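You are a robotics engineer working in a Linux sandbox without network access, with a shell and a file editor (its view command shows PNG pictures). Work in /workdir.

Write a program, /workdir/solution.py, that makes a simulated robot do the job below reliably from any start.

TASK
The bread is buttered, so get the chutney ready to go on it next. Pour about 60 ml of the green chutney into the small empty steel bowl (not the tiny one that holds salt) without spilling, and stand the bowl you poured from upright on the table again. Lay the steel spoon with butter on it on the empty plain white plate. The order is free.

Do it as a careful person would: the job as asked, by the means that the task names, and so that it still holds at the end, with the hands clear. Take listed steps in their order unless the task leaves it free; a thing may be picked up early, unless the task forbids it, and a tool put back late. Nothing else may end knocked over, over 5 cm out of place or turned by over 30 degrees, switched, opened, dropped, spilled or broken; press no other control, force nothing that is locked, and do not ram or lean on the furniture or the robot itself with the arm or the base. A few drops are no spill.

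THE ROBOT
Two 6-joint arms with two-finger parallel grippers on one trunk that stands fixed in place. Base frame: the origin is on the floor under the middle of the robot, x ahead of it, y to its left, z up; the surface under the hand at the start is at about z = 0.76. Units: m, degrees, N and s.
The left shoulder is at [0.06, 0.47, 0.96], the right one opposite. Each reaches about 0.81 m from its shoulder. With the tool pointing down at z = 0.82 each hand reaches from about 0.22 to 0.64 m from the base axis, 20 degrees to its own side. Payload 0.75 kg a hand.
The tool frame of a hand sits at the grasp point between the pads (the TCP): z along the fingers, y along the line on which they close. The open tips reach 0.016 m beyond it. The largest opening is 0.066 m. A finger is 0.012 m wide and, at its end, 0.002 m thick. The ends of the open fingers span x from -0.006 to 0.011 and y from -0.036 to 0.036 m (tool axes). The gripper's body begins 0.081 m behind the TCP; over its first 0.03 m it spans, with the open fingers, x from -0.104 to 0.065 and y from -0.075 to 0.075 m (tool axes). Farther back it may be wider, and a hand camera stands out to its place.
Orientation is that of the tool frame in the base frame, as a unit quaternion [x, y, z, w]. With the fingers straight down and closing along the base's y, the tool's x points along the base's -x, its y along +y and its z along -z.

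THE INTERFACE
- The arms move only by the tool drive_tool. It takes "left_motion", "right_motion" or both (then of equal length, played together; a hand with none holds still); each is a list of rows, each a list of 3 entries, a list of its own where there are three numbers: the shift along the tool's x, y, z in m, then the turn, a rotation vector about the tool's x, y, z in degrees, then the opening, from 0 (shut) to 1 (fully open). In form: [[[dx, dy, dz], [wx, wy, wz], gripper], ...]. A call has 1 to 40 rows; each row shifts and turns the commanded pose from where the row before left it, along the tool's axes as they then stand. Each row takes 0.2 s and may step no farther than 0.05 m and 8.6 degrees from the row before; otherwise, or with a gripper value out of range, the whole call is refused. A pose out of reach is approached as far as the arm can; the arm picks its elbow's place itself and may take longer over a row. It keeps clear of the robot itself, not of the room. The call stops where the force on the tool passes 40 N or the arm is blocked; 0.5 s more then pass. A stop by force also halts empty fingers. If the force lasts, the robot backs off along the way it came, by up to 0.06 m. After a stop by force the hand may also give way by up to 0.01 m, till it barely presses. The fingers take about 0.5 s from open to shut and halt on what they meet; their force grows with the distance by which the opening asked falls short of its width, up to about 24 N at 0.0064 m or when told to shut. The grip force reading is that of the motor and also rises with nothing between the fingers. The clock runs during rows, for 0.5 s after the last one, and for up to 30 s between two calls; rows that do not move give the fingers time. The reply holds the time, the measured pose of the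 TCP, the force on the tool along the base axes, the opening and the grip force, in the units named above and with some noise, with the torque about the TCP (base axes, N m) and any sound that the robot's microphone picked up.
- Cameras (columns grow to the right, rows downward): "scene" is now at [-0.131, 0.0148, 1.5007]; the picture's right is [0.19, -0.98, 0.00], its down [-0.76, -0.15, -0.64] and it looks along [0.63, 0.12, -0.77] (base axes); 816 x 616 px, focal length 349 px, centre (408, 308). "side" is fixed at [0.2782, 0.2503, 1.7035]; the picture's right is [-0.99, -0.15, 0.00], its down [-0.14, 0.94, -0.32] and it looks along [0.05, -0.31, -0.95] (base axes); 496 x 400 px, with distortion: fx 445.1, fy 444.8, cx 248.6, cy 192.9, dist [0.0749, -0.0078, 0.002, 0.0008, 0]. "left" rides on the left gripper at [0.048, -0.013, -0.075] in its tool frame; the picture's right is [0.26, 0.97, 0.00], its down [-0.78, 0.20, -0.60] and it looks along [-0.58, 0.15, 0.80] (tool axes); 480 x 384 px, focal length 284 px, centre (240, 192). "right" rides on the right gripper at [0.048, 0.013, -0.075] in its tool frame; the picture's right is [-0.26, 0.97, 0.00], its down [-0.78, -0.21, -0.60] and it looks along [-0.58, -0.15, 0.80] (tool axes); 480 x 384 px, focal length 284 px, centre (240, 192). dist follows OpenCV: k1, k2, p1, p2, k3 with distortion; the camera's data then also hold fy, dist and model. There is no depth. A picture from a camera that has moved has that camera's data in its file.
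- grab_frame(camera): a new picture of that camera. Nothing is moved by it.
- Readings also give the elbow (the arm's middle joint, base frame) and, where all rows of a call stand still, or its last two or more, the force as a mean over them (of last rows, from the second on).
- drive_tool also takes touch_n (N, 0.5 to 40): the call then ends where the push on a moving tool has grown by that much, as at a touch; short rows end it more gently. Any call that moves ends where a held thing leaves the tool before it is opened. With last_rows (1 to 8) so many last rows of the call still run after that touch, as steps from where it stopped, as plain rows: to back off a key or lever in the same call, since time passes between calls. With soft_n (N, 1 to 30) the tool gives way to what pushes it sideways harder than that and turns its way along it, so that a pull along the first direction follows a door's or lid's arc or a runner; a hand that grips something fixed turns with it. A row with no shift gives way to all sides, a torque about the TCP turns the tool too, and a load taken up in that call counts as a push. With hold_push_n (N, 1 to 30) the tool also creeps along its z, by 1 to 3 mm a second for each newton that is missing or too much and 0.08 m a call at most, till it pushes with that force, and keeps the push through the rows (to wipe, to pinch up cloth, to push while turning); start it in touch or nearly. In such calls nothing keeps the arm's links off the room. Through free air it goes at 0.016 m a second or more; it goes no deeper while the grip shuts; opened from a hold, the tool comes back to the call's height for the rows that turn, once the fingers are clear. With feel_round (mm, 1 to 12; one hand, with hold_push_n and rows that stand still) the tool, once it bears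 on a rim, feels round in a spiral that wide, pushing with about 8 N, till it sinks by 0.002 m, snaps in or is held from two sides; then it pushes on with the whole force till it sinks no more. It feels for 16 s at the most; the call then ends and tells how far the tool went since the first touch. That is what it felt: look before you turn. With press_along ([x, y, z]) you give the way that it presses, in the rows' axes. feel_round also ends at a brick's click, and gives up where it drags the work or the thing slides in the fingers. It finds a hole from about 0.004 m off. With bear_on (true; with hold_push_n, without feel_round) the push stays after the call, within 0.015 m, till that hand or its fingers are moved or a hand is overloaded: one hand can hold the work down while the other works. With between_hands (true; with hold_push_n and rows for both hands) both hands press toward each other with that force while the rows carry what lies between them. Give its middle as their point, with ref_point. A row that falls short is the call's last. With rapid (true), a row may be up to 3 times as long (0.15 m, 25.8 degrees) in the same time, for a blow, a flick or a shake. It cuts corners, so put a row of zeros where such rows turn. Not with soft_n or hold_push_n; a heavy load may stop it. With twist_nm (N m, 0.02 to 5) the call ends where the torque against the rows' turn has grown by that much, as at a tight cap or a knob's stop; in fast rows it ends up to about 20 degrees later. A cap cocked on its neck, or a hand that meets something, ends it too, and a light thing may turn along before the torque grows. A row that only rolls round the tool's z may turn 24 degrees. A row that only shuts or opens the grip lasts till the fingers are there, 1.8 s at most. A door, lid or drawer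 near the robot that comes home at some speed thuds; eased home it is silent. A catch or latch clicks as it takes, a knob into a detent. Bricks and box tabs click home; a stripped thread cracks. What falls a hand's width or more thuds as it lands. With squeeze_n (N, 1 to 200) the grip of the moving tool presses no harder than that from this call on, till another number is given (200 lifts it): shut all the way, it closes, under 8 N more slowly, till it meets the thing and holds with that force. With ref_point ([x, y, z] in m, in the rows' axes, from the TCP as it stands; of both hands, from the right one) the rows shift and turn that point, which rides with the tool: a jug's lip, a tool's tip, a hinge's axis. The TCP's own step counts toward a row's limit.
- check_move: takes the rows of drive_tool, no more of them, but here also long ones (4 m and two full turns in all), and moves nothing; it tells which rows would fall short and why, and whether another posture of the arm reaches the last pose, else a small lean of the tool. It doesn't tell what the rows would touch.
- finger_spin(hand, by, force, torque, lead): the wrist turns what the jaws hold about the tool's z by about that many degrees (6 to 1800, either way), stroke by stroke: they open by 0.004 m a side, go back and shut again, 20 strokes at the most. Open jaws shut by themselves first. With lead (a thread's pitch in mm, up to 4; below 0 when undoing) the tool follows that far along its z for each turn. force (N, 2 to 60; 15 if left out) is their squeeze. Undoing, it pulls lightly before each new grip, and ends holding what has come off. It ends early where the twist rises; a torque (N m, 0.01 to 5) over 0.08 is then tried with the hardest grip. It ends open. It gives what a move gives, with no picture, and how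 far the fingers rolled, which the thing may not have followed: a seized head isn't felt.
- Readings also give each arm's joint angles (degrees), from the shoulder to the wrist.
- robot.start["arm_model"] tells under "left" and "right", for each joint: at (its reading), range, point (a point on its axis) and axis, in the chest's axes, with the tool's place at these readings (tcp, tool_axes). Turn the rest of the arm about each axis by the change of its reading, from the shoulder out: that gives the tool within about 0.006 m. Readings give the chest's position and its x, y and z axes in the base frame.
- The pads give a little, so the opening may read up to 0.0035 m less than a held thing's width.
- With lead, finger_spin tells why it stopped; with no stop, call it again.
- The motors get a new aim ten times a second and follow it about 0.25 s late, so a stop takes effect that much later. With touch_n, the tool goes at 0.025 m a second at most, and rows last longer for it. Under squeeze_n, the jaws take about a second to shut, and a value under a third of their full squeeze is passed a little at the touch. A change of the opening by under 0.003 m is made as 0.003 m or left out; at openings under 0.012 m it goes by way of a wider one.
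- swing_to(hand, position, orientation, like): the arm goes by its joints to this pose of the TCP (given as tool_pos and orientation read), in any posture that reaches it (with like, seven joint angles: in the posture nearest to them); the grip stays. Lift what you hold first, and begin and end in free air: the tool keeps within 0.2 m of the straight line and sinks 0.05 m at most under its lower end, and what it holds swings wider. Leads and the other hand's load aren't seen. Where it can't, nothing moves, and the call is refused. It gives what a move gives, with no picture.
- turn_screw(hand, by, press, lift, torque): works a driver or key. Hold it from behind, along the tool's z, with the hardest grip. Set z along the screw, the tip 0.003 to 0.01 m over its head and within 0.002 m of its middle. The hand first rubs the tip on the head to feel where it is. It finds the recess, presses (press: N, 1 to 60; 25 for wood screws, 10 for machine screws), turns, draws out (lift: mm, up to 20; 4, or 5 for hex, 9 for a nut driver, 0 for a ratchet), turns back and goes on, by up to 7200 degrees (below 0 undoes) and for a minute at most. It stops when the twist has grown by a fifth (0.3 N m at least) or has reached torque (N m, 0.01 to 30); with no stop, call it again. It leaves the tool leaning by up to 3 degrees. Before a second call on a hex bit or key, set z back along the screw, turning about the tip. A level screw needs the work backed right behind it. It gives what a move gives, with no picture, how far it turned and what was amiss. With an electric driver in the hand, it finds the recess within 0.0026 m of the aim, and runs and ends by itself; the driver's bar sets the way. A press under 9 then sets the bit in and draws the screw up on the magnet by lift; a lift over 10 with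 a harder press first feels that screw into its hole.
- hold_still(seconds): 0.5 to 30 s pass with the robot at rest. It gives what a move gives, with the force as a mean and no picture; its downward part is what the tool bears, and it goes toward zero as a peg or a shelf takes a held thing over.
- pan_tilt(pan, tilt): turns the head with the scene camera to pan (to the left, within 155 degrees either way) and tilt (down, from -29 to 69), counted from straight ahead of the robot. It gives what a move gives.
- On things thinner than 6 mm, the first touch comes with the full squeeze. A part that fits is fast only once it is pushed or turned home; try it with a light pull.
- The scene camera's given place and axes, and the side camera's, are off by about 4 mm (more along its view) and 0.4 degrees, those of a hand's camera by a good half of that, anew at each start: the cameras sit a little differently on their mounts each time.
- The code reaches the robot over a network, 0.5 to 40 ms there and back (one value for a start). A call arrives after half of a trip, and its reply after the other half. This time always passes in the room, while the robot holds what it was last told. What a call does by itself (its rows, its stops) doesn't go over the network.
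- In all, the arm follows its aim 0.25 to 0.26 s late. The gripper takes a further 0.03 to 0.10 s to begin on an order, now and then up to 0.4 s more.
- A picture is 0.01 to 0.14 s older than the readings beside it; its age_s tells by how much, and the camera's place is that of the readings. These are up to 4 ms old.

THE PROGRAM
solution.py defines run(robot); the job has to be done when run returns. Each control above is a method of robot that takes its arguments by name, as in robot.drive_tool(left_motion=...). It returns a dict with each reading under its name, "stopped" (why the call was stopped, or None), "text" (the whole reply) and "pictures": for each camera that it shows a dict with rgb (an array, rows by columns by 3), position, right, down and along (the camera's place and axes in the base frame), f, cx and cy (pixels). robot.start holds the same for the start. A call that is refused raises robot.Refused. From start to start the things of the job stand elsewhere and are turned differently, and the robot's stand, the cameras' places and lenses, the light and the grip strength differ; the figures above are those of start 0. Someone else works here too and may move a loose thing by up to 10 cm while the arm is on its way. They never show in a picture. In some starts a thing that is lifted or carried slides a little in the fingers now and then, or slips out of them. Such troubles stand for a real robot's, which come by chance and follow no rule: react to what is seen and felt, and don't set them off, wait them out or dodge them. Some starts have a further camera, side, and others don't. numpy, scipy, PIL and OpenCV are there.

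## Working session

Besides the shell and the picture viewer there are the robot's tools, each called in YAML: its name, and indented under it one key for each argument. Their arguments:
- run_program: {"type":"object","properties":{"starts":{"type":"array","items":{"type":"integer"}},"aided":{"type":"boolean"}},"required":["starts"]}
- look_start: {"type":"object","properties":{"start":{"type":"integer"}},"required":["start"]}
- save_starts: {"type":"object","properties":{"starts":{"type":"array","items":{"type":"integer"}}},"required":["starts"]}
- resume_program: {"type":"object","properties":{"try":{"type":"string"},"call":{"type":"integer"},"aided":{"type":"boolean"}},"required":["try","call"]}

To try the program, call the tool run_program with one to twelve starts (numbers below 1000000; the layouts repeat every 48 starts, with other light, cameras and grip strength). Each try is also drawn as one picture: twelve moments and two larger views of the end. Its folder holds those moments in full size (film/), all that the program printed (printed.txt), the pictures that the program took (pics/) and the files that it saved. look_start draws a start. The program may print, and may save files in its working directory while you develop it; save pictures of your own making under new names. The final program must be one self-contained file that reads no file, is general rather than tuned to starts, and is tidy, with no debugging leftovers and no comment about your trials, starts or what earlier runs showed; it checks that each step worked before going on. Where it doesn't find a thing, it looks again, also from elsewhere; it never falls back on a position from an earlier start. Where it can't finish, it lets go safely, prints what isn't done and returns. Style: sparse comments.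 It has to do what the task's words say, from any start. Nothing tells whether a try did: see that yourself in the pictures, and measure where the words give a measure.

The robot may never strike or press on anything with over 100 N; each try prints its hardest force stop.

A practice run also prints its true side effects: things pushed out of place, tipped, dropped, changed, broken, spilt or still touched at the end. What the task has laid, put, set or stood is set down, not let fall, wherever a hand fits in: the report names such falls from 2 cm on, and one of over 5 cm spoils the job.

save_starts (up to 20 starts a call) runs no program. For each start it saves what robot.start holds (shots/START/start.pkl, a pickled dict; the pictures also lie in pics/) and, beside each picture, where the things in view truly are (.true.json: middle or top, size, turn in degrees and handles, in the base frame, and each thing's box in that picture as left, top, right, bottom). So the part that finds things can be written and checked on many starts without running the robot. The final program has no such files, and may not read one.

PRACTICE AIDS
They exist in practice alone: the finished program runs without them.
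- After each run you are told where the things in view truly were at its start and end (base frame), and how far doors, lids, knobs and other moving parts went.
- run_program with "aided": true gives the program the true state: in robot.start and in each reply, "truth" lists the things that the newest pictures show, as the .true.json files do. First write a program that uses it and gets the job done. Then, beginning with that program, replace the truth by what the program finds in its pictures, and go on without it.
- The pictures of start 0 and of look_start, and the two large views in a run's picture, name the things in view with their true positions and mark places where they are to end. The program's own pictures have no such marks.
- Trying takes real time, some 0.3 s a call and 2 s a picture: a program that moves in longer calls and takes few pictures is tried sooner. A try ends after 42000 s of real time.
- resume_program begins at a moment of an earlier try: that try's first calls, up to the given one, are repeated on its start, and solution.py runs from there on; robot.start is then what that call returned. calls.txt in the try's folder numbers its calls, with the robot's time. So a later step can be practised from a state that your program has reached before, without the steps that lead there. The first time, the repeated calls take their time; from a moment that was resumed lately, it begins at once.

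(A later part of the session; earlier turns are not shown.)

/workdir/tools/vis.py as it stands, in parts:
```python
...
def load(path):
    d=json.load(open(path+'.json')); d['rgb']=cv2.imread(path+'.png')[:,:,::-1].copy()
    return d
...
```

View /workdir/out/a.png

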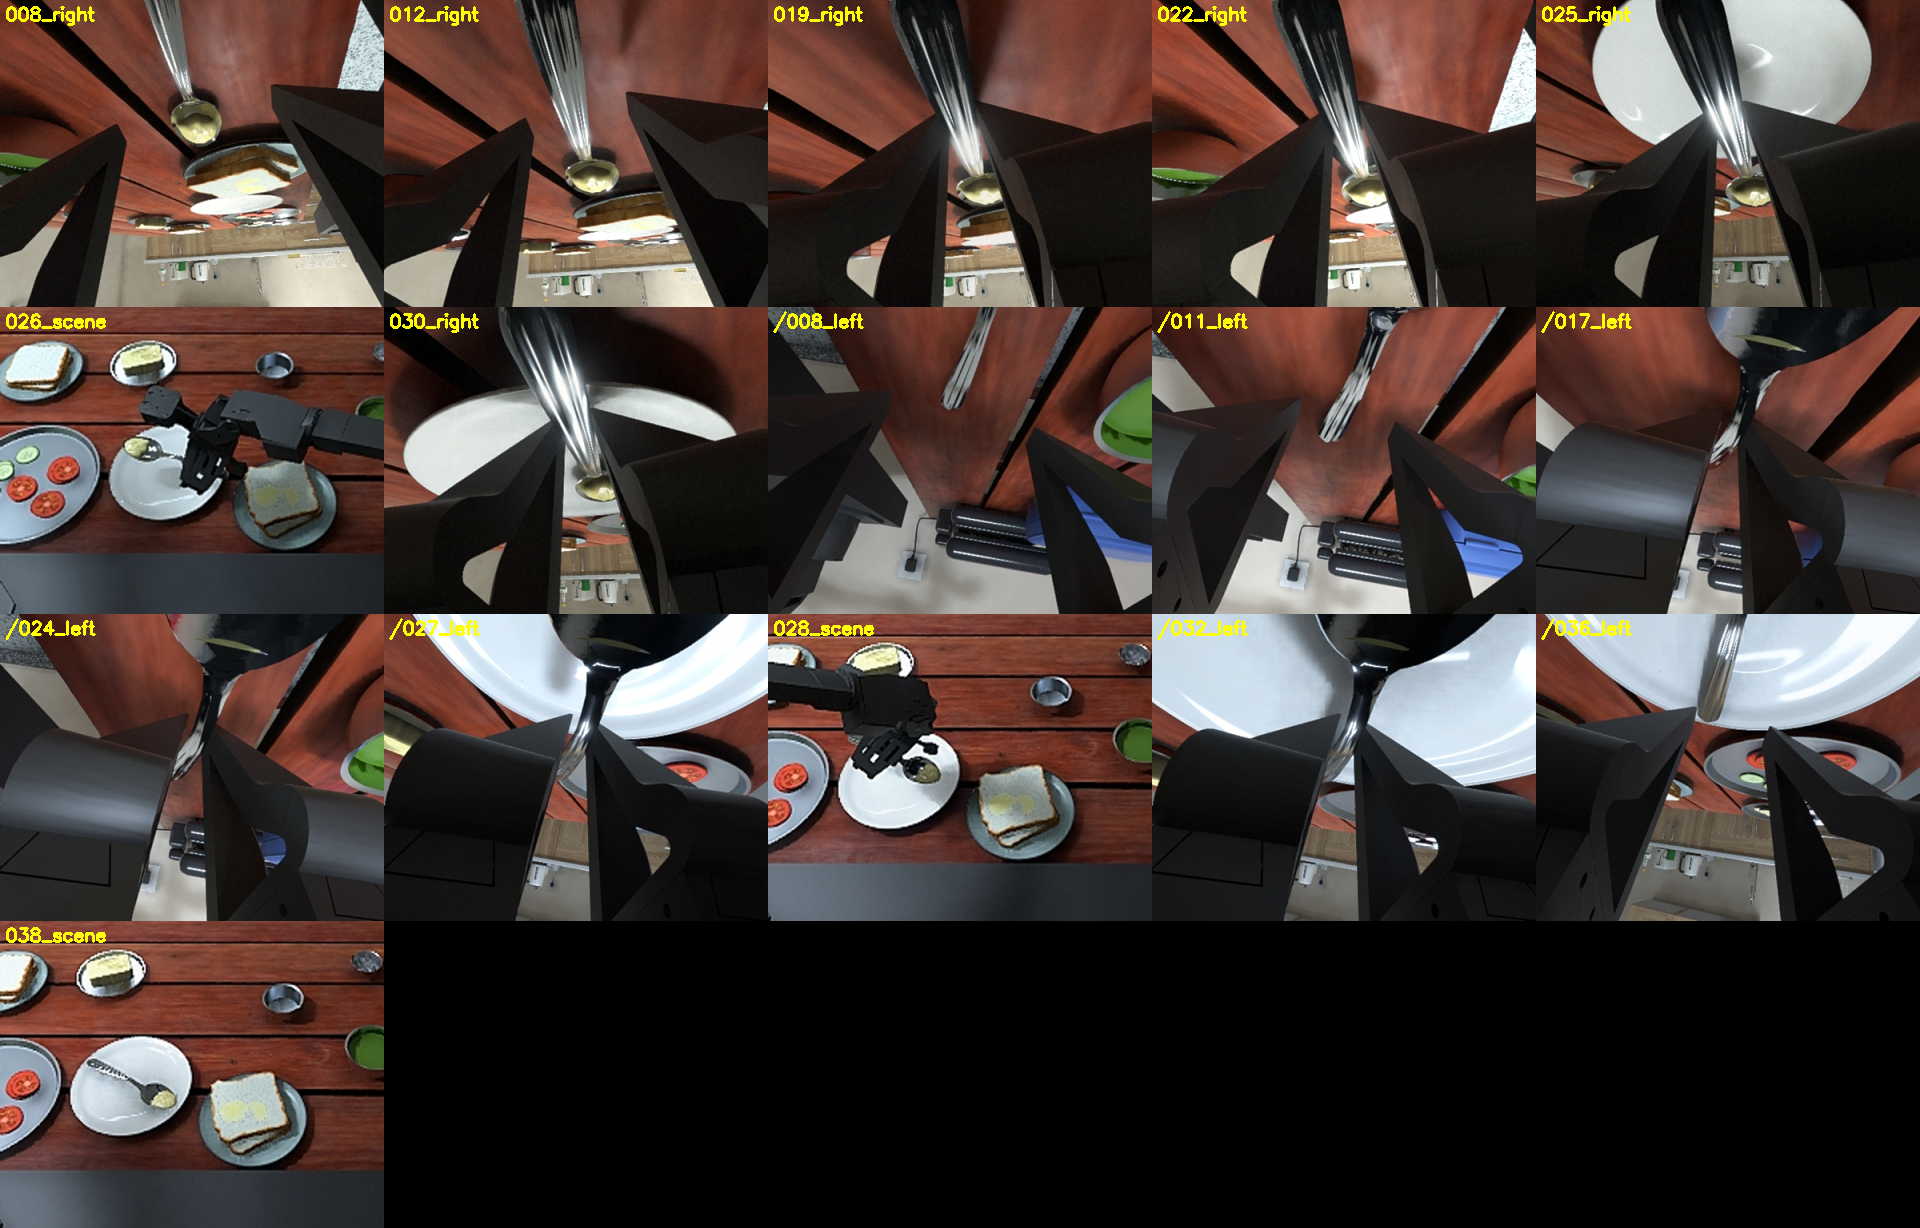

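run_program:
  starts: [1,4,7]
  aided: true

```text
start 1: the program ran to its end; ended at 109 s after 44 calls; force stops 0; side effects: none; picture: runs/014_start1/film.png
truly, at the start (base frame, m): steel bowl of green chutney middle [0.464, -0.169, 0.782], turned -2.0 degrees; small steel dip bowl middle [0.605, 0.033, 0.778], turned 0.0 degrees; plank table top [0.47, -0.05, 0.76], turned -90.0 degrees; steel butter spoon middle [0.303, -0.181, 0.766], turned 77.0 degrees; side plate middle [0.36, 0.215, 0.77], turned -90.0 degrees; butter-smeared bread slice middle [0.312, 0.017, 0.786]; bread slice middle [0.298, 0.012, 0.773]; speckled side plate middle [0.296, 0.01, 0.769], turned -90.0 degrees; tomato ketchup bottle flip lid middle [0.675, -0.3, 0.96], turned to -0.0 degrees (shut 0.0, open 150.0); tomato slice middle [0.358, 0.393, 0.774], turned -15.0 degrees; tiny steel salt bowl middle [0.652, -0.205, 0.774], turned -90.0 degrees; tomato ketchup bottle middle [0.675, -0.3, 0.858], turned -98.0 degrees; tomato slice middle [0.295, 0.41, 0.767], turned 33.0 degrees; tomato slice middle [0.364, 0.402, 0.767], turned -7.0 degrees; lunch box lid middle [0.53, -0.473, 0.827], turned to -0.0 degrees (shut 0.0, open 105.0)
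truly, at the end (base frame, m): steel bowl of green chutney middle [0.464, -0.169, 0.782], turned -2.0 degrees; small steel dip bowl middle [0.605, 0.033, 0.778], turned 0.0 degrees; plank table top [0.47, -0.05, 0.76], turned -90.0 degrees; steel butter spoon middle [0.303, -0.181, 0.766], turned 77.0 degrees; side plate middle [0.36, 0.215, 0.77], turned -90.0 degrees; tomato slice middle [0.325, 0.463, 0.768], turned 171.0 degrees; cucumber slice middle [0.358, 0.504, 0.771], turned 170.0 degrees; cucumber slice middle [0.316, 0.517, 0.767], turned 151.0 degrees; steel plate of salad slices middle [0.34, 0.455, 0.769], turned -90.0 degrees; tomato slice middle [0.295, 0.41, 0.767], turned 33.0 degrees; tomato slice middle [0.358, 0.393, 0.774], turned -15.0 degrees; cucumber slice middle [0.364, 0.513, 0.766], turned -95.0 degrees; tomato slice middle [0.364, 0.402, 0.767], turned -7.0 degrees; cucumber slice middle [0.399, 0.479, 0.766], turned 156.0 degrees; lunch box lid middle [0.53, -0.473, 0.827], turned to -0.0 degrees (shut 0.0, open 105.0); boiled potato slice middle [0.366, 0.648, 0.768], turned 171.0 degrees
truly, parts that move: tomato ketchup bottle flip lid turns from 0 (shut) to 150 (open) degrees: -0 at the start, -0 to -0 on the way, -0 at the end; lunch box lid turns from 0 (shut) to 105 (open) degrees: -0 at the start, -0 to -0 on the way, -0 at the end; sandwich press lid turns from 0 (shut) to 100 (open) degrees: -0 at the start, -0 to -0 on the way, -0 at the end; dial turns from 0 (shut) to 355 (open) degrees: 0 at the start, 0 to 0 on the way, 0 at the end

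start 4: the program ran to its end; ended at 108 s after 44 calls; force stops 0; side effects: none; picture: runs/014_start4/film.png
truly, at the start (base frame, m): steel bowl of green chutney middle [0.42, -0.144, 0.782], turned -98.0 degrees; small steel dip bowl middle [0.543, 0.013, 0.778], turned -104.0 degrees; plank table top [0.47, 0.0, 0.76], turned -90.0 degrees; steel butter spoon middle [0.303, -0.131, 0.766], turned 77.0 degrees; side plate middle [0.36, 0.265, 0.77], turned -90.0 degrees; butter-smeared bread slice middle [0.312, 0.067, 0.786]; bread slice middle [0.298, 0.062, 0.773]; speckled side plate middle [0.297, 0.059, 0.769], turned -90.0 degrees; tomato slice middle [0.358, 0.443, 0.774], turned -15.0 degrees; tomato slice middle [0.364, 0.452, 0.767], turned -7.0 degrees; tomato ketchup bottle flip lid middle [0.675, -0.25, 0.96], turned to -0.0 degrees (shut 0.0, open 150.0)
truly, at the end (base frame, m): steel bowl of green chutney middle [0.42, -0.144, 0.782], turned -98.0 degrees; small steel dip bowl middle [0.543, 0.013, 0.778], turned -104.0 degrees; plank table top [0.47, 0.0, 0.76], turned -90.0 degrees; steel butter spoon middle [0.303, -0.131, 0.766], turned 77.0 degrees; side plate middle [0.36, 0.265, 0.77], turned -90.0 degrees; tomato slice middle [0.358, 0.443, 0.774], turned -15.0 degrees; tomato slice middle [0.295, 0.46, 0.767], turned 33.0 degrees; tomato slice middle [0.325, 0.513, 0.768], turned 171.0 degrees; tomato slice middle [0.364, 0.452, 0.767], turned -7.0 degrees; steel plate of salad slices middle [0.34, 0.505, 0.769], turned -90.0 degrees; cucumber slice middle [0.358, 0.554, 0.771], turned 170.0 degrees; cucumber slice middle [0.317, 0.566, 0.767], turned 151.0 degrees; cucumber slice middle [0.364,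 0.563, 0.766], turned -95.0 degrees; cucumber slice middle [0.399, 0.528, 0.766], turned 156.0 degrees; sandwich press lid middle [0.407, -0.695, 0.853], turned to -0.0 degrees (shut 0.0, open 100.0); lunch box lid middle [0.53, -0.423, 0.827], turned to -0.0 degrees (shut 0.0, open 105.0)
truly, parts that move: tomato ketchup bottle flip lid turns from 0 (shut) to 150 (open) degrees: -0 at the start, -0 to -0 on the way, -0 at the end; sandwich press lid turns from 0 (shut) to 100 (open) degrees: -0 at the start, -0 to -0 on the way, -0 at the end; lunch box lid turns from 0 (shut) to 105 (open) degrees: -0 at the start, -0 to -0 on the way, -0 at the end; dial turns from 0 (shut) to 355 (open) degrees: 0 at the start, 0 to 0 on the way, 0 at the end

start 7: the program ran to its end; ended at 110 s after 44 calls; force stops 0; side effects: none; picture: runs/014_start7/film.png
truly, at the start (base frame, m): steel bowl of green chutney middle [0.472, -0.294, 0.782], turned -70.0 degrees; small steel dip bowl middle [0.565, -0.132, 0.778], turned 75.0 degrees; plank table top [0.47, -0.1, 0.76], turned -90.0 degrees; steel butter spoon middle [0.303, -0.231, 0.766], turned 77.0 degrees; side plate middle [0.36, 0.165, 0.77], turned -90.0 degrees; butter-smeared bread slice middle [0.312, -0.033, 0.786]; bread slice middle [0.298, -0.038, 0.773]; speckled side plate middle [0.296, -0.041, 0.769], turned -90.0 degrees; tomato ketchup bottle flip lid middle [0.675, -0.35, 0.96], turned to -0.0 degrees (shut 0.0, open 150.0); tomato slice middle [0.358, 0.343, 0.774], turned -15.0 degrees; lunch box lid middle [0.53, -0.523, 0.827], turned to -0.0 degrees (shut 0.0, open 105.0); tomato ketchup bottle middle [0.675, -0.35, 0.858], turned -98.0 degrees; tomato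 slice middle [0.364, 0.352, 0.767], turned -7.0 degrees; tomato slice middle [0.295, 0.36, 0.767], turned 33.0 degrees; tiny steel salt bowl middle [0.652, -0.255, 0.774], turned -90.0 degrees; block of soft butter middle [0.635, 0.261, 0.777]
truly, at the end (base frame, m): steel bowl of green chutney middle [0.472, -0.294, 0.782], turned -70.0 degrees; small steel dip bowl middle [0.565, -0.132, 0.778], turned 75.0 degrees; plank table top [0.47, -0.1, 0.76], turned -90.0 degrees; steel butter spoon middle [0.303, -0.231, 0.766], turned 77.0 degrees; side plate middle [0.36, 0.165, 0.77], turned -90.0 degrees; cucumber slice middle [0.316, 0.466, 0.767], turned 151.0 degrees; cucumber slice middle [0.358, 0.454, 0.771], turned 170.0 degrees; tomato slice middle [0.325, 0.413, 0.768], turned 171.0 degrees; cucumber slice middle [0.364, 0.463, 0.766], turned -95.0 degrees; steel plate of salad slices middle [0.34, 0.405, 0.769], turned -90.0 degrees; cucumber slice middle [0.399, 0.428, 0.766], turned 156.0 degrees; tomato slice middle [0.295, 0.36, 0.767], turned 33.0 degrees; tomato slice middle [0.358, 0.343, 0.774], turned -15.0 degrees; boiled potato slice middle [0.366, 0.598, 0.768], turned 171.0 degrees; tomato slice middle [0.364, 0.352, 0.767], turned -7.0 degrees; lunch box lid middle [0.53, -0.523, 0.827], turned to -0.0 degrees (shut 0.0, open 105.0)
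truly, parts that move: tomato ketchup bottle flip lid turns from 0 (shut) to 150 (open) degrees: -0 at the start, -0 to -0 on the way, -0 at the end; lunch box lid turns from 0 (shut) to 105 (open) degrees: -0 at the start, -0 to -0 on the way, -0 at the end; sandwich press lid turns from 0 (shut) to 100 (open) degrees: -0 at the start, -0 to -0 on the way, -0 at the end; dial turns from 0 (shut) to 355 (open) degrees: 0 at the start, 0 to 0 on the way, 0 at the end
```

```bash
cd /workdir && python - <<'E'
import json,numpy as np
np.set_printoptions(precision=2,suppress=True,linewidth=200)
for s in (1,4,7):
    L=json.load(open(f'runs/014_start{s}/lag.json'))
    for i in range(0,len(L),4):
        e=np.array([l[3] for l in L[i:i+4]])
        print(s,L[i][0][0],L[i][1][1:3],'half',(e[0]-e[1])/2,'mid',(e[0]+e[1])/2,'rest',e[2][1:3],e[3][1:3],'F',np.linalg.norm([l[4] for l in L[i:i+2]],axis=1).round())
E
```

```text
1 r [0.0, 110.0] half [-0.01  1.11  0.27  0.41  0.41 -0.08] mid [ 0.21 -0.22 -0.2  -0.6  -0.08  0.24] rest [0.56 0.28] [0.83 0.11] F [4. 8.]
1 r [28.0, 78.0] half [0.1  1.26 0.25 0.13 0.33 0.11] mid [ 0.08 -0.64  0.09  0.12 -0.3  -0.02] rest [0.76 0.27] [ 0.76 -0.11] F [6. 8.]
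1 r [50.0, 50.0] half [ 0.12  1.36  0.23  0.31  0.17 -0.15] mid [ 0.01 -1.36  0.96 -1.01 -0.21  1.02] rest [0.48 0.41] [0.46 0.48] F [5. 8.]
1 r [58.0, 45.0] half [ 0.23  1.66 -0.06 -0.4   0.48  0.66] mid [ 0.01 -1.19  0.58  0.41 -0.6  -0.52] rest [ 0.4  -0.11] [0.47 0.2 ] F [3. 9.]
1 l [0.0, 110.0] half [ 0.17  0.87  0.38  0.21  0.5  -0.04] mid [-0.34 -0.29 -0.07  1.01 -0.19 -0.66] rest [0.72 0.08] [0.63 0.1 ] F [5. 6.]
1 l [28.0, 78.0] half [ 0.14  1.13  0.24  0.34  0.43 -0.04] mid [-0.1  -0.78  0.27  0.   -0.72  0.08] rest [0.5  0.38] [0.66 0.01] F [7. 7.]
1 l [50.0, 50.0] half [0.12 1.45 0.3  0.19 0.5  0.38] mid [-0.06 -0.89  0.08  0.65  0.19 -0.3 ] rest [0.49 0.17] [0.45 0.57] F [6. 7.]
1 l [58.0, 45.0] half [ 0.18  1.63 -0.13  0.17  0.78  0.31] mid [-0.05 -0.98  0.12  0.5  -0.56 -0.31] rest [ 0.35 -0.06] [0.46 0.42] F [6. 7.]
4 r [0.0, 110.0] half [0.14 1.16 0.34 0.3  0.36 0.25] mid [ 0.35 -0.22 -0.26 -1.    0.07  0.7 ] rest [0.68 0.18] [0.51 0.4 ] F [5. 7.]
4 r [28.0, 78.0] half [0.15 1.42 0.29 0.28 0.36 0.15] mid [ 0.11 -0.55 -0.15 -0.02 -0.37  0.22] rest [0.67 0.46] [0.71 0.21] F [5. 8.]
4 r [50.0, 50.0] half [ 0.14  1.66  0.04  0.34  0.21 -0.25] mid [ 0.01 -1.31  0.71 -0.84  0.02  0.86] rest [-0.13  1.11] [0.13 0.91] F [7. 9.]
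4 r [58.0, 45.0] half [ 0.04  1.71 -0.26  0.7   0.67 -0.36] mid [ 0.02 -1.18  0.3  -0.33 -0.71  0.14] rest [0.04 0.47] [0.44 0.17] F [14.  8.]
4 l [0.0, 110.0] half [0.16 1.05 0.11 0.08 0.51 0.09] mid [-0.25 -0.18 -0.31  0.98 -0.02 -0.61] rest [0.74 0.17] [0.48 0.27] F [4. 7.]
4 l [28.0, 78.0] half [0.28 1.13 0.24 0.26 0.52 0.2 ] mid [-0.05 -0.42 -0.08  0.06 -0.39 -0.06] rest [0.72 0.14] [0.63 0.13] F [4. 7.]
4 l [50.0, 50.0] half [0.3  1.21 0.44 0.19 0.04 0.38] mid [ 0.01 -1.    0.33  0.65  0.01 -0.36] rest [0.39 0.45] [0.14 0.49] F [6. 7.]
4 l [58.0, 45.0] half [ 0.14  1.2   0.77  0.5  -0.12 -0.09] mid [-0.02 -0.41 -0.75  0.17 -0.11 -0.2 ] rest [ 0.71 -0.41] [ 0.65 -0.05] F [5. 8.]
7 r [0.0, 110.0] half [0.14 0.99 0.52 0.21 0.23 0.33] mid [ 0.08 -0.34  0.07 -0.48 -0.3   0.21] rest [0.5  0.79] [0.55 0.53] F [5. 8.]
7 r [28.0, 78.0] half [0.19 1.61 0.03 0.1  0.47 0.23] mid [-0.07 -0.78  0.21  0.61 -0.27 -0.32] rest [0.56 0.59] [0.39 0.58] F [5. 8.]
7 r [50.0, 50.0] half [0.1  1.49 0.33 0.35 0.16 0.01] mid [-0.02 -1.1   0.15 -0.28 -0.02  0.38] rest [-0.01  0.64] [0.21 0.74] F [8. 8.]
7 r [58.0, 45.0] half [ 0.06  1.74 -0.11  0.53  0.61 -0.35] mid [ 0.06 -1.39  0.69  0.08 -0.86  0.17] rest [-0.3   0.62] [-0.06  1.09] F [6. 9.]
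7 l [0.0, 110.0] half [0.22 1.1  0.34 0.14 0.29 0.07] mid [-0.31 -0.04 -0.46  1.14  0.21 -0.48] rest [1.11 0.02] [0.96 0.06] F [5. 8.]
7 l [28.0, 78.0] half [0.12 1.17 0.59 0.4  0.18 0.07] mid [ 0.01 -0.14 -0.5   0.26  0.02 -0.11] rest [1.01 0.21] [1.05 0.09] F [6. 7.]
7 l [50.0, 50.0] half [ 0.12  1.25  0.89  0.51  0.26 -0.19] mid [-0.09 -0.5   0.02  0.69  0.27 -0.27] rest [0.79 0.37] [ 1.17 -0.21] F [6. 7.]
7 l [58.0, 45.0] half [ 0.07  1.2   0.88  0.52  0.07 -0.14] mid [ 0.04 -0.29 -0.52  0.12 -0.12 -0.07] rest [ 1.12 -0.03] [ 1.13 -0.56] F [7. 8.]
```

```bash
cd /workdir && ls src tools runs && cat tools/build.sh && cat src/p1_base.py
```

```text
runs:
003_start0
004_start0
005_start0
006_start0
007_start0
008_start6
009_start0
010_start0
010_start1
010_start10
010_start11
010_start2
010_start3
010_start4
010_start5
010_start6
010_start7
010_start8
010_start9
011_start0
011_start1
011_start4
012_start1
013_start1
013_start4
014_start1
014_start4
014_start7

src:
e10.py
e2.py
e3.py
e4.py
e5.py
e6.py
e7.py
e8.py
e9.py
lib0.py
lib1.py
p1_base.py
p2_sight.py
p3_arm.py
p4_plan.py

tools:
build.sh
g1.py
mont.py
prof.py
scenes.py
show.py
t_pour.py
t_rim.py
t_spoon.py
t_survey.py
t_why.py
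tab.py
unwrap.py
vis.py
#!/bin/bash
cd /workdir && python - <<'P'
import glob
open('/workdir/out/full.py','w').write('\n\n'.join(open(f).read().rstrip('\n')+'\n' for f in sorted(glob.glob('src/p[0-9]_*.py'))))
P
"""Lay the butter spoon on the white plate and pour about 60 ml of chutney into the empty steel bowl."""
import itertools
from types import SimpleNamespace

import cv2
import numpy as np
from scipy.ndimage import distance_transform_edt, map_coordinates
from scipy.optimize import least_squares
from scipy.spatial.transform import Rotation

UP = np.array([0.0, 0.0, 1.0])
FLAT = np.array([1.0, 1.0, 0.0])
TABLE = 0.76
HANDS = ("right", "left")
SIDE = {"right": 1, "left": -1}
OTHER = {"right": "left", "left": "right"}

# Round things: outer radius, height of the rim, depth of the inner floor.
SOURCE = SimpleNamespace(radius=0.0495, height=0.044, floor=0.038)
DIP = SimpleNamespace(radius=0.0388, height=0.036, floor=0.030)
PLATE = SimpleNamespace(radius=0.0993, height=0.020)
# Both bowls' wall: share of the radius against share of the height below the rim.
WALL = ([0, 0.05, 0.2, 0.39, 0.45, 0.64, 0.83, 1], [0.95, 0.915, 0.907, 0.895, 0.885, 0.84, 0.763, 0.66])
WANTED_ML = 60.0


class Setback(Exception):
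    """A step did not work; the scene has to be looked at again."""


# ---------------------------------------------------------------- geometry

def unit(v):
    return np.asarray(v, float) / np.linalg.norm(v)


def turn(axis, degrees):
    K, a = np.cross(np.eye(3), unit(axis)), np.radians(degrees)[..., None, None]
    return np.eye(3) + np.sin(a) * K + (1 - np.cos(a)) * (K @ K)


def yaw(degrees):
    return turn(UP, degrees)


def nod(degrees):
    return turn([0, 1, 0], degrees)


def rotvec(R):
    return Rotation.from_matrix(R).as_rotvec()


def heading(degrees):
    a = np.radians(degrees)
    return np.stack([np.cos(a), np.sin(a), 0 * a], -1)


def azimuth(v):
    return np.degrees(np.arctan2(v[..., 1], v[..., 0]))


def wrap(degrees):
    return (degrees + 180) % 360 - 180


def apart(a, b):
    return float(np.hypot(a[0] - b[0], a[1] - b[1]))


def at_height(p, z):
    return np.array([p[0], p[1], z])


def between(a, b):
    """The least rotation that takes direction a to direction b."""
    w = np.cross(a, b)
    return turn(w, np.degrees(np.arctan2(np.linalg.norm(w), a @ b))) if np.linalg.norm(w) > 1e-9 else np.eye(3)


def frame(p, R):
    T = np.zeros(np.broadcast_shapes(np.shape(p)[:-1], np.shape(R)[:-2]) + (4, 4))
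    T[..., :3, :3], T[..., :3, 3], T[..., 3, 3] = R, p, 1
    return T


def shifted(T, v):
    return frame(T[..., :3, 3] + v, T[..., :3, :3])


def place(T, points):
    return np.asarray(points) @ np.swapaxes(T[..., :3, :3], -1, -2) + T[..., None, :3, 3]


def gap(A, B):
    """Distance and angle between two poses."""
    return np.linalg.norm(B[:3, 3] - A[:3, 3]), np.degrees(np.linalg.norm(rotvec(A[:3, :3].T @ B[:3, :3])))


def line(A, B, step=0.025, degrees=6.0):
    """Poses from A (left out) to B."""
    far, angle = gap(A, B)
    n = int(max(1, np.ceil(far / step), np.ceil(angle / degrees)))
    s = np.arange(1, n + 1)[:, None] / n
    R = A[:3, :3] @ Rotation.from_rotvec(s * rotvec(A[:3, :3].T @ B[:3, :3])).as_matrix()
    return frame(A[:3, 3] + s * (B[:3, 3] - A[:3, 3]), R)


def polyline(poses, step=0.025, degrees=6.0):
    return np.concatenate([line(a, b, step, degrees) for a, b in zip(poses, poses[1:])])


def fingers_down(direction, pitch):
    """Tool axes with the fingers swung by pitch from straight down toward the given azimuth."""
    return yaw(direction) @ nod(180 - np.asarray(pitch, float))


def wall_radius(bowl, depth):
    return bowl.radius * np.interp(np.asarray(depth) / bowl.height, *WALL)


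def volume_ml(bowl, depth):
    """Content of a bowl that is filled to this depth below its rim."""
    d = np.linspace(min(depth, bowl.floor), bowl.floor, 40)
    return float(np.mean(np.pi * wall_radius(bowl, d) ** 2) * (d[-1] - d[0]) * 1e6)


# ---------------------------------------------------------------- arms

UPPER_ARM, FOREARM, HAND_LENGTH, ELBOW_KINK = 0.3059, 0.300, 0.200, 11.31
# Balls that cover the hand behind its fingertips: x, y, z, radius in tool axes.
HAND_BALLS = np.array(
    [[0, y, -0.1, 0.026] for y in (-0.056, -0.028, 0, 0.028, 0.056)]
    + [[0.004, y, -0.058, 0.022] for y in (-0.032, 0.032)]
    + [[0.052, 0, -0.088, 0.018], [-0.045, 0, -0.125, 0.026], [-0.082, 0, -0.108, 0.032],
       [0, 0, -0.14, 0.036], [0, 0, -0.195, 0.04]])
FINGER_BALLS = np.array([[0.002, y, z, 0.014] for y in (-0.03, 0, 0.03) for z in (0.003, -0.025)])


class Kinematics:
    """Joints are waist, shoulder, elbow, forearm roll, wrist bend and hand roll, in degrees."""

    def __init__(self, hand, start):
        self.side = SIDE[hand]
        self.shoulder = np.array(start["arm_model"][hand]["point"][1]) + start["chest position"]
        self.lens = np.array([0.048, 0.013 * self.side, -0.075])

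    def from_reading(self, angles):
        return np.delete(angles, 2) * [self.side, 1, 1, self.side, 1, self.side]

    def elbow(self, q):
        return self.shoulder + UPPER_ARM * (yaw(q[..., 0]) @ nod(q[..., 1] + ELBOW_KINK))[..., 2]

    def forward(self, q):
        F = yaw(q[..., 0]) @ nod(q[..., 1] + q[..., 2])
        R = F @ yaw(q[..., 3]) @ nod(q[..., 4]) @ yaw(q[..., 5])
        return frame(self.elbow(q) + FOREARM * F[..., 2] + HAND_LENGTH * R[..., 2], R)

    def inverse(self, T):
        """Joint angles with the wrist bent forward; the elbow is straight where T is out of reach."""
        w = T[..., :3, 3] - HAND_LENGTH * T[..., :3, 2] - self.shoulder
        bend = np.arccos(np.clip(((w ** 2).sum(-1) - UPPER_ARM ** 2 - FOREARM ** 2) / (2 * UPPER_ARM * FOREARM), -1, 1))
        upper = np.degrees(np.arctan2(np.hypot(w[..., 0], w[..., 1]), w[..., 2])
                           - np.arctan2(FOREARM * np.sin(bend), UPPER_ARM + FOREARM * np.cos(bend)))
        bend = np.degrees(bend)
        M = np.swapaxes(yaw(azimuth(w)) @ nod(upper + bend), -1, -2) @ T[..., :3, :3]
        wrist = np.degrees([np.arctan2(M[..., 1, 2], M[..., 0, 2]), np.arccos(np.clip(M[..., 2, 2], -1, 1)),
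                            np.arctan2(M[..., 2, 1], -M[..., 2, 0])])
        return np.stack([azimuth(w), upper - ELBOW_KINK, bend + ELBOW_KINK, *wrist], -1)

    def ease(self, T):
        """Degrees to spare in the tightest joint. A nearly straight elbow or wrist counts as a limit."""
        q = self.inverse(T)
        return np.min([120 - abs(q[..., 0]), 69 - q[..., 1], q[..., 1] + 60, (q[..., 2] - 40) / 2, 170 - q[..., 2],
                       165 - abs(q[..., 3]), q[..., 4] - 8, 120 - q[..., 4], 165 - abs(q[..., 5])], 0)

    def balls(self, T, fingers=False):
        """Centres and radii of the balls that cover hand and forearm."""
        own = np.vstack([HAND_BALLS, FINGER_BALLS]) if fingers else HAND_BALLS
        wrist = (T[..., :3, 3] - HAND_LENGTH * T[..., :3, 2])[..., None, :]
        along = np.array([[0.15], [0.32], [0.5], [0.7], [1.0]])
        forearm = wrist + along * (self.elbow(self.inverse(T))[..., None, :] - wrist)
        return np.concatenate([place(T, own[:, :3]), forearm], -2), np.r_[own[:, 3], np.full(len(along), 0.04)]
```

```bash
cd /workdir && cat src/p2_sight.py
```

```text
# ---------------------------------------------------------------- sight

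CELL = 0.002
# The spoon's half width along its length, from the end of the handle to the tip.
SPOON_OUTLINE = ([-0.092, -0.085, -0.07, -0.04, -0.01, 0.015, 0.024, 0.035, 0.05, 0.065, 0.08, 0.092],
                 [0.004, 0.008, 0.009, 0.0075, 0.005, 0.004, 0.008, 0.017, 0.021, 0.0195, 0.013, 0.002])
SPOON_HEIGHT, BUTTER_AT = 0.009, 0.07


def ramp(x, low, high):
    return np.clip((x - low) / (high - low), 0, 1)


def sample(image, uv):
    return map_coordinates(image, [uv[..., 1], uv[..., 0]], order=1, cval=np.nan)


def circle(centre, normal, radius, n):
    return centre + radius * heading(np.arange(n) * 360 / n) @ between(UP, normal).T


def offsets(reach):
    g = np.arange(-round(reach / CELL), round(reach / CELL) + 1) * CELL
    return np.meshgrid(g, g, indexing="ij")


def mean_under(image, mask):
    return cv2.filter2D(image, -1, (mask / mask.sum()).astype(np.float32), borderType=cv2.BORDER_REPLICATE)


class Camera:
    def __init__(self, picture):
        self.position = np.array(picture["position"], float)
        self.axes = Rotation.from_matrix(np.transpose([picture[k] for k in ("right", "down", "along")])).as_matrix()
        self.focal, self.centre = picture["f"], np.array([picture["cx"], picture["cy"]]) - 0.5
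        self.rgb = np.asarray(picture["rgb"], np.float32)
        r, g, b = np.moveaxis(cv2.GaussianBlur(self.rgb, (0, 0), 0.7), -1, 0)
        self.red = (r - g) / (r + g + 20)
        self.green = (g - np.maximum(r, b)) / (g + 20)
        self.blue = (b - np.maximum(r, g)) / (b + 20)
        self.yellow = (np.minimum(r, g) - b - abs(r - g)) / (g + 20)
        self.light = np.maximum(r, np.maximum(g, b))
        self.wood = ramp(self.red, 0.06, 0.22)

    def pixels(self, points):
        q = (np.asarray(points) - self.position) @ self.axes
        return q[..., :2] / np.maximum(q[..., 2:], 1e-3) * self.focal + self.centre

    def rays(self, uv):
        return np.concatenate([(uv - self.centre) / self.focal, np.ones_like(uv[..., :1])], -1) @ self.axes.T

    def hit(self, uv, point, normal):
        rays = self.rays(uv)
        return self.position + rays * ((point - self.position) @ normal / (rays @ normal))[..., None]

    def at(self, image, points):
        return sample(image, self.pixels(points))


class TopView:
    """A picture seen as if from straight above, over a rectangle of the table."""

    def __init__(self, camera, low, high):
        self.camera, self.low = camera, np.array(low[:2])
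        self.x, self.y = np.meshgrid(np.arange(low[0], high[0], CELL), np.arange(low[1], high[1], CELL), indexing="ij")

    def of(self, image, z, unseen=0.5):
        uv = self.camera.pixels(np.stack([self.x, self.y, np.full_like(self.x, z)], -1)).astype(np.float32)
        return cv2.remap(image.astype(np.float32), uv, None, cv2.INTER_LINEAR, borderValue=unseen)

    def peak(self, score, z):
        i = np.unravel_index(np.argmax(score), score.shape)
        return float(score[i]), np.array([self.x[i], self.y[i], z])

    def near(self, point, radius):
        return np.hypot(self.x - point[0], self.y - point[1]) < radius

    def find_round(self, thing, filling=None):
        """The middle of the rim of a round thing, which shows as a disc of its size on the red wood."""
        z = TABLE + thing.height
        r = np.hypot(*offsets(thing.radius + 0.01)) - thing.radius
        wood = self.of(self.camera.wood, z)
        score = mean_under(wood, abs(r - 0.005) < 0.002) - mean_under(wood, abs(r + 0.003) < 0.002)
        score -= mean_under(wood, r < -0.005)
        if filling is not None:
            score -= 1 - ramp(mean_under(self.of(filling, z, 0), r < -0.012), 0.2, 0.7)
        score, middle = self.peak(score, z)
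        return middle if score > 0.5 else None

    def find_spoon(self, directions, z=TABLE + SPOON_HEIGHT):
        """The pose of the spoon, x toward its buttered tip."""
        camera = self.camera
        wood = self.of(np.where(camera.light < 30, 0.5, camera.wood), z)
        butter = self.of(ramp(camera.yellow, 0.05, 0.2), z, 0)
        x, y = offsets(0.104)
        found = []
        for direction in directions:
            c, s, _ = heading(direction)
            u, v = c * x + s * y, c * y - s * x
            beyond = abs(v) - np.interp(u, *SPOON_OUTLINE)
            score = 0.3 * mean_under(butter, np.hypot(u - BUTTER_AT, v) < 0.012)
            for part in (abs(u + 0.038) < 0.052, abs(u - 0.056) < 0.034):
                score += 0.5 * (mean_under(wood, part & (abs(beyond - 0.006) < 0.003)) - mean_under(wood, part & (beyond < 0)))
            found.append((*self.peak(score, z), direction))
        score, middle, direction = max(found, key=lambda f: f[0])
        print('spoon score', round(score, 2))  #D
        return frame(middle, yaw(direction)) if score > 0.55 else None


def fit_rim(camera, radius, centre, normal=UP, search=60):
    """Middle and axis of a bowl's rim near the given pose, and the share of it that was seen."""
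    g = np.arange(-search, search + 1, 2.0)
    shifts = np.stack(np.meshgrid(g, g), -1).reshape(-1, 1, 2)
    guesses = []
    for scale in (0.88, 0.94, 1, 1.06, 1.13):
        c = camera.position + (centre - camera.position) * scale
        outer, inner = (sample(camera.wood, camera.pixels(circle(c, normal, radius * k, 48)) + shifts) for k in (1.07, 0.94))
        score = np.nan_to_num(outer - inner).mean(1)
        ray = unit(camera.rays(camera.pixels(c) + shifts[score.argmax(), 0]))
        guesses.append((score.max(), camera.position + ray * np.linalg.norm(c - camera.position)))
    x = np.r_[max(guesses, key=lambda guess: guess[0])[1], 0, 0]
    across = between(UP, normal)[:, :2]

    def axis(x):
        return unit(normal + across @ x[3:])

    def misfit(x):
        spokes = camera.hit(edge, x[:3], axis(x)) - x[:3]
        on_rim = x[:3] + radius * spokes / np.linalg.norm(spokes, axis=1, keepdims=True)
        return np.r_[((camera.pixels(on_rim) - edge) * outward).sum(1), x[3:] / 0.1]

    for width in (10, 6, 3, 2.5):
        uv = camera.pixels(circle(x[:3], axis(x), radius, 120))
        outward = (np.roll(uv, -1, 0) - np.roll(uv, 1, 0)) @ [[0, -1], [1, 0]]
        outward /= np.linalg.norm(outward, axis=1, keepdims=True) * np.sign(((uv - uv.mean(0)) * outward).sum())
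        probes = uv[:, None] + np.arange(-width - 1.5, width + 1.51, 0.25)[:, None] * outward[:, None]
        red = np.clip(sample(camera.red, probes), 0, 0.35)
        step = np.nan_to_num(red[:, 12:] - red[:, :-12])
        seen = step.max(1) > 0.12
        if seen.sum() < 15:
            return centre, normal, 0.0
        edge, outward = probes[np.arange(len(uv)), step.argmax(1) + 6][seen], outward[seen]
        fit = least_squares(misfit, x, loss="cauchy", f_scale=max(0.5, width / 6), x_scale=[1e-3] * 3 + [1e-2] * 2)
        x = fit.x
    return x[:3], axis(x), float((abs(fit.fun[:-2]) < 1).sum() / len(uv))


class Scene:
    """Where the things of the job stand, and how much room everything else leaves."""

    def __init__(self, camera):
        top = self.top = TopView(camera, (0.16, -0.7), (0.86, 0.7))
        self.source = top.find_round(SOURCE, ramp(camera.green, 0.08, 0.2))
        self.dip = top.find_round(DIP)
        self.plate = top.find_round(PLATE, (camera.light > 110) & (abs(camera.red) < 0.08) & (camera.yellow < 0.1))
        self.spoon = top.find_spoon(range(0, 360, 10))
        if self.spoon is not None:
            self.spoon = spoon_near(camera, self.spoon, 0.03, 8)

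        # One view gives no heights, so each kind of colour stands for the tallest thing that has it.
        wood_red = np.median(camera.red[camera.wood > 0.9]) if (camera.wood > 0.9).any() else 0.3
        kinds = [(camera.wood < 0.4, 0.02, 0.036, 0.024), (camera.blue > 0.25, 0.05, 0.075, 0.04),
                 ((camera.light < 70) & (camera.wood < 0.2), 0.09, 0.14, 0.09), (camera.red > wood_red + 0.16, 0.14, 0.21, 0.03)]
        own = top.x < 0.235
        for middle, thing in ((self.source, SOURCE), (self.dip, DIP), (self.plate, PLATE)):
            if middle is not None:
                own |= top.near(middle + (middle - camera.position) * FLAT * (thing.height - 0.02) / 0.72, thing.radius + 0.004)
        if self.spoon is not None:
            own |= top.near(place(self.spoon, [[0.056, 0, 0]])[0], 0.038)
        self.layers = []
        for colour, seen_at, height, least in kinds:
            mask = ((top.of(colour, TABLE + seen_at, 0) > 0.5) & ~own).astype(np.uint8)
            mask = cv2.morphologyEx(mask, cv2.MORPH_OPEN, (np.hypot(*offsets(least / 2)) <= least / 2).astype(np.uint8))
            if mask.any():
                self.layers.append((TABLE + height, CELL * distance_transform_edt(mask == 0)))

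    def rounds(self, *left_out):
        """Middle of the top and radius of the things of the job, as far as they were found."""
        things = {"source": (self.source, SOURCE.radius), "dip": (self.dip, DIP.radius), "plate": (self.plate, PLATE.radius),
                  "spoon": (None if self.spoon is None else place(self.spoon, [[0.058, 0, 0.012]])[0], 0.032)}
        return [thing for name, thing in things.items() if name not in left_out and thing[0] is not None]

    def columns(self, points, rounds):
        """The top of each obstacle and the points' distance from it along the table."""
        cell = np.clip(np.rint((points[..., :2] - self.top.low) / CELL).astype(int), 0, np.array(self.top.x.shape) - 1)
        return ([(height, distance[cell[..., 0], cell[..., 1]]) for height, distance in self.layers]
                + [(middle[2], np.linalg.norm((points - middle)[..., :2], axis=-1) - radius) for middle, radius in rounds])

    def bare(self, points, rounds):
        """How far the table is bare around each point."""
        return np.min([distance for _, distance in self.columns(points, rounds)] + [points[..., 0] - 0.25], 0)

    def room(self, centres, radii, rounds):
        """The least clearance of each set of balls."""
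        free = centres[..., 2] - TABLE
        for height, distance in self.columns(centres, rounds):
            free = np.minimum(free, np.hypot(np.maximum(distance, 0), np.maximum(centres[..., 2] - height, 0)))
        return (free - radii).min(-1)


def spoon_near(camera, guess, reach, degrees):
    top = TopView(camera, guess[:3, 3] - reach - 0.105, guess[:3, 3] + reach + 0.105)
    return top.find_spoon(azimuth(guess[:3, 0]) + np.arange(-degrees, degrees + 1, 2), guess[2, 3])


def hidden(eyes, points, balls):
    """For each eye and point, whether one of the balls is in between."""
    centres, radii = balls
    sights = points - eyes[:, None]
    length = np.linalg.norm(sights, axis=-1, keepdims=True)
    to_ball = centres - eyes[:, None]
    along = sights / length @ np.swapaxes(to_ball, -1, -2)
    return (((to_ball ** 2).sum(-1)[:, None] - along ** 2 < radii ** 2) & (along > 0) & (along < length)).any(-1)


def poured_ml(camera, rim, in_the_way=None):
    """The chutney in the steel bowl, from the line on its far wall where the dull mirror image meets the brighter surface."""
    angles = np.linspace(-60, 60, 49)
    depths = np.arange(0.002, DIP.floor + 0.003, 0.0004)
    wall = (rim + wall_radius(DIP, depths)[:, None, None] * heading(azimuth(rim - camera.position) + angles)
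            - depths[:, None, None] * UP)
    seen = np.linalg.norm(camera.hit(camera.pixels(wall), rim, UP) - rim, axis=-1) < 0.9 * DIP.radius
    if in_the_way is not None:
        seen &= ~hidden(camera.position[None], wall.reshape(-1, 3), in_the_way).reshape(seen.shape)
    green = ramp(np.nan_to_num(camera.at(camera.green, wall)), 0.06, 0.16)
    if (green * seen).sum() < 0.05 * seen.sum():
        return 0.0
    glow = np.log(np.nan_to_num(camera.at(camera.rgb[..., 1] - 0.5 * camera.rgb[..., 2], wall)).clip(0) + 10)
    step = np.clip(glow[6:] - glow[:-6], 0, 0.3) * green[6:] * seen[6:] * seen[:-6]
    step = cv2.GaussianBlur(step, (1, 0), 0, sigmaY=1.2)
    rows, columns = np.arange(len(step))[:, None], np.arange(len(angles))
    lines = np.array([np.nan_to_num(sample(step, np.stack(np.broadcast_arrays(columns, rows + slope * np.sin(np.radians(angles))), -1))).mean(1)
                      for slope in range(-12, 13, 2)])
    print('level strength', round(lines.max(), 3), 'depth', round(depths[3 + lines.max(0).argmax()], 4), 'slope', lines.max(1).argmax() - 6, 'seen', round(seen.mean(), 2))  #D
    return volume_ml(DIP, depths[3 + lines.max(0).argmax()]) if lines.max() > 0.03 else None
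```

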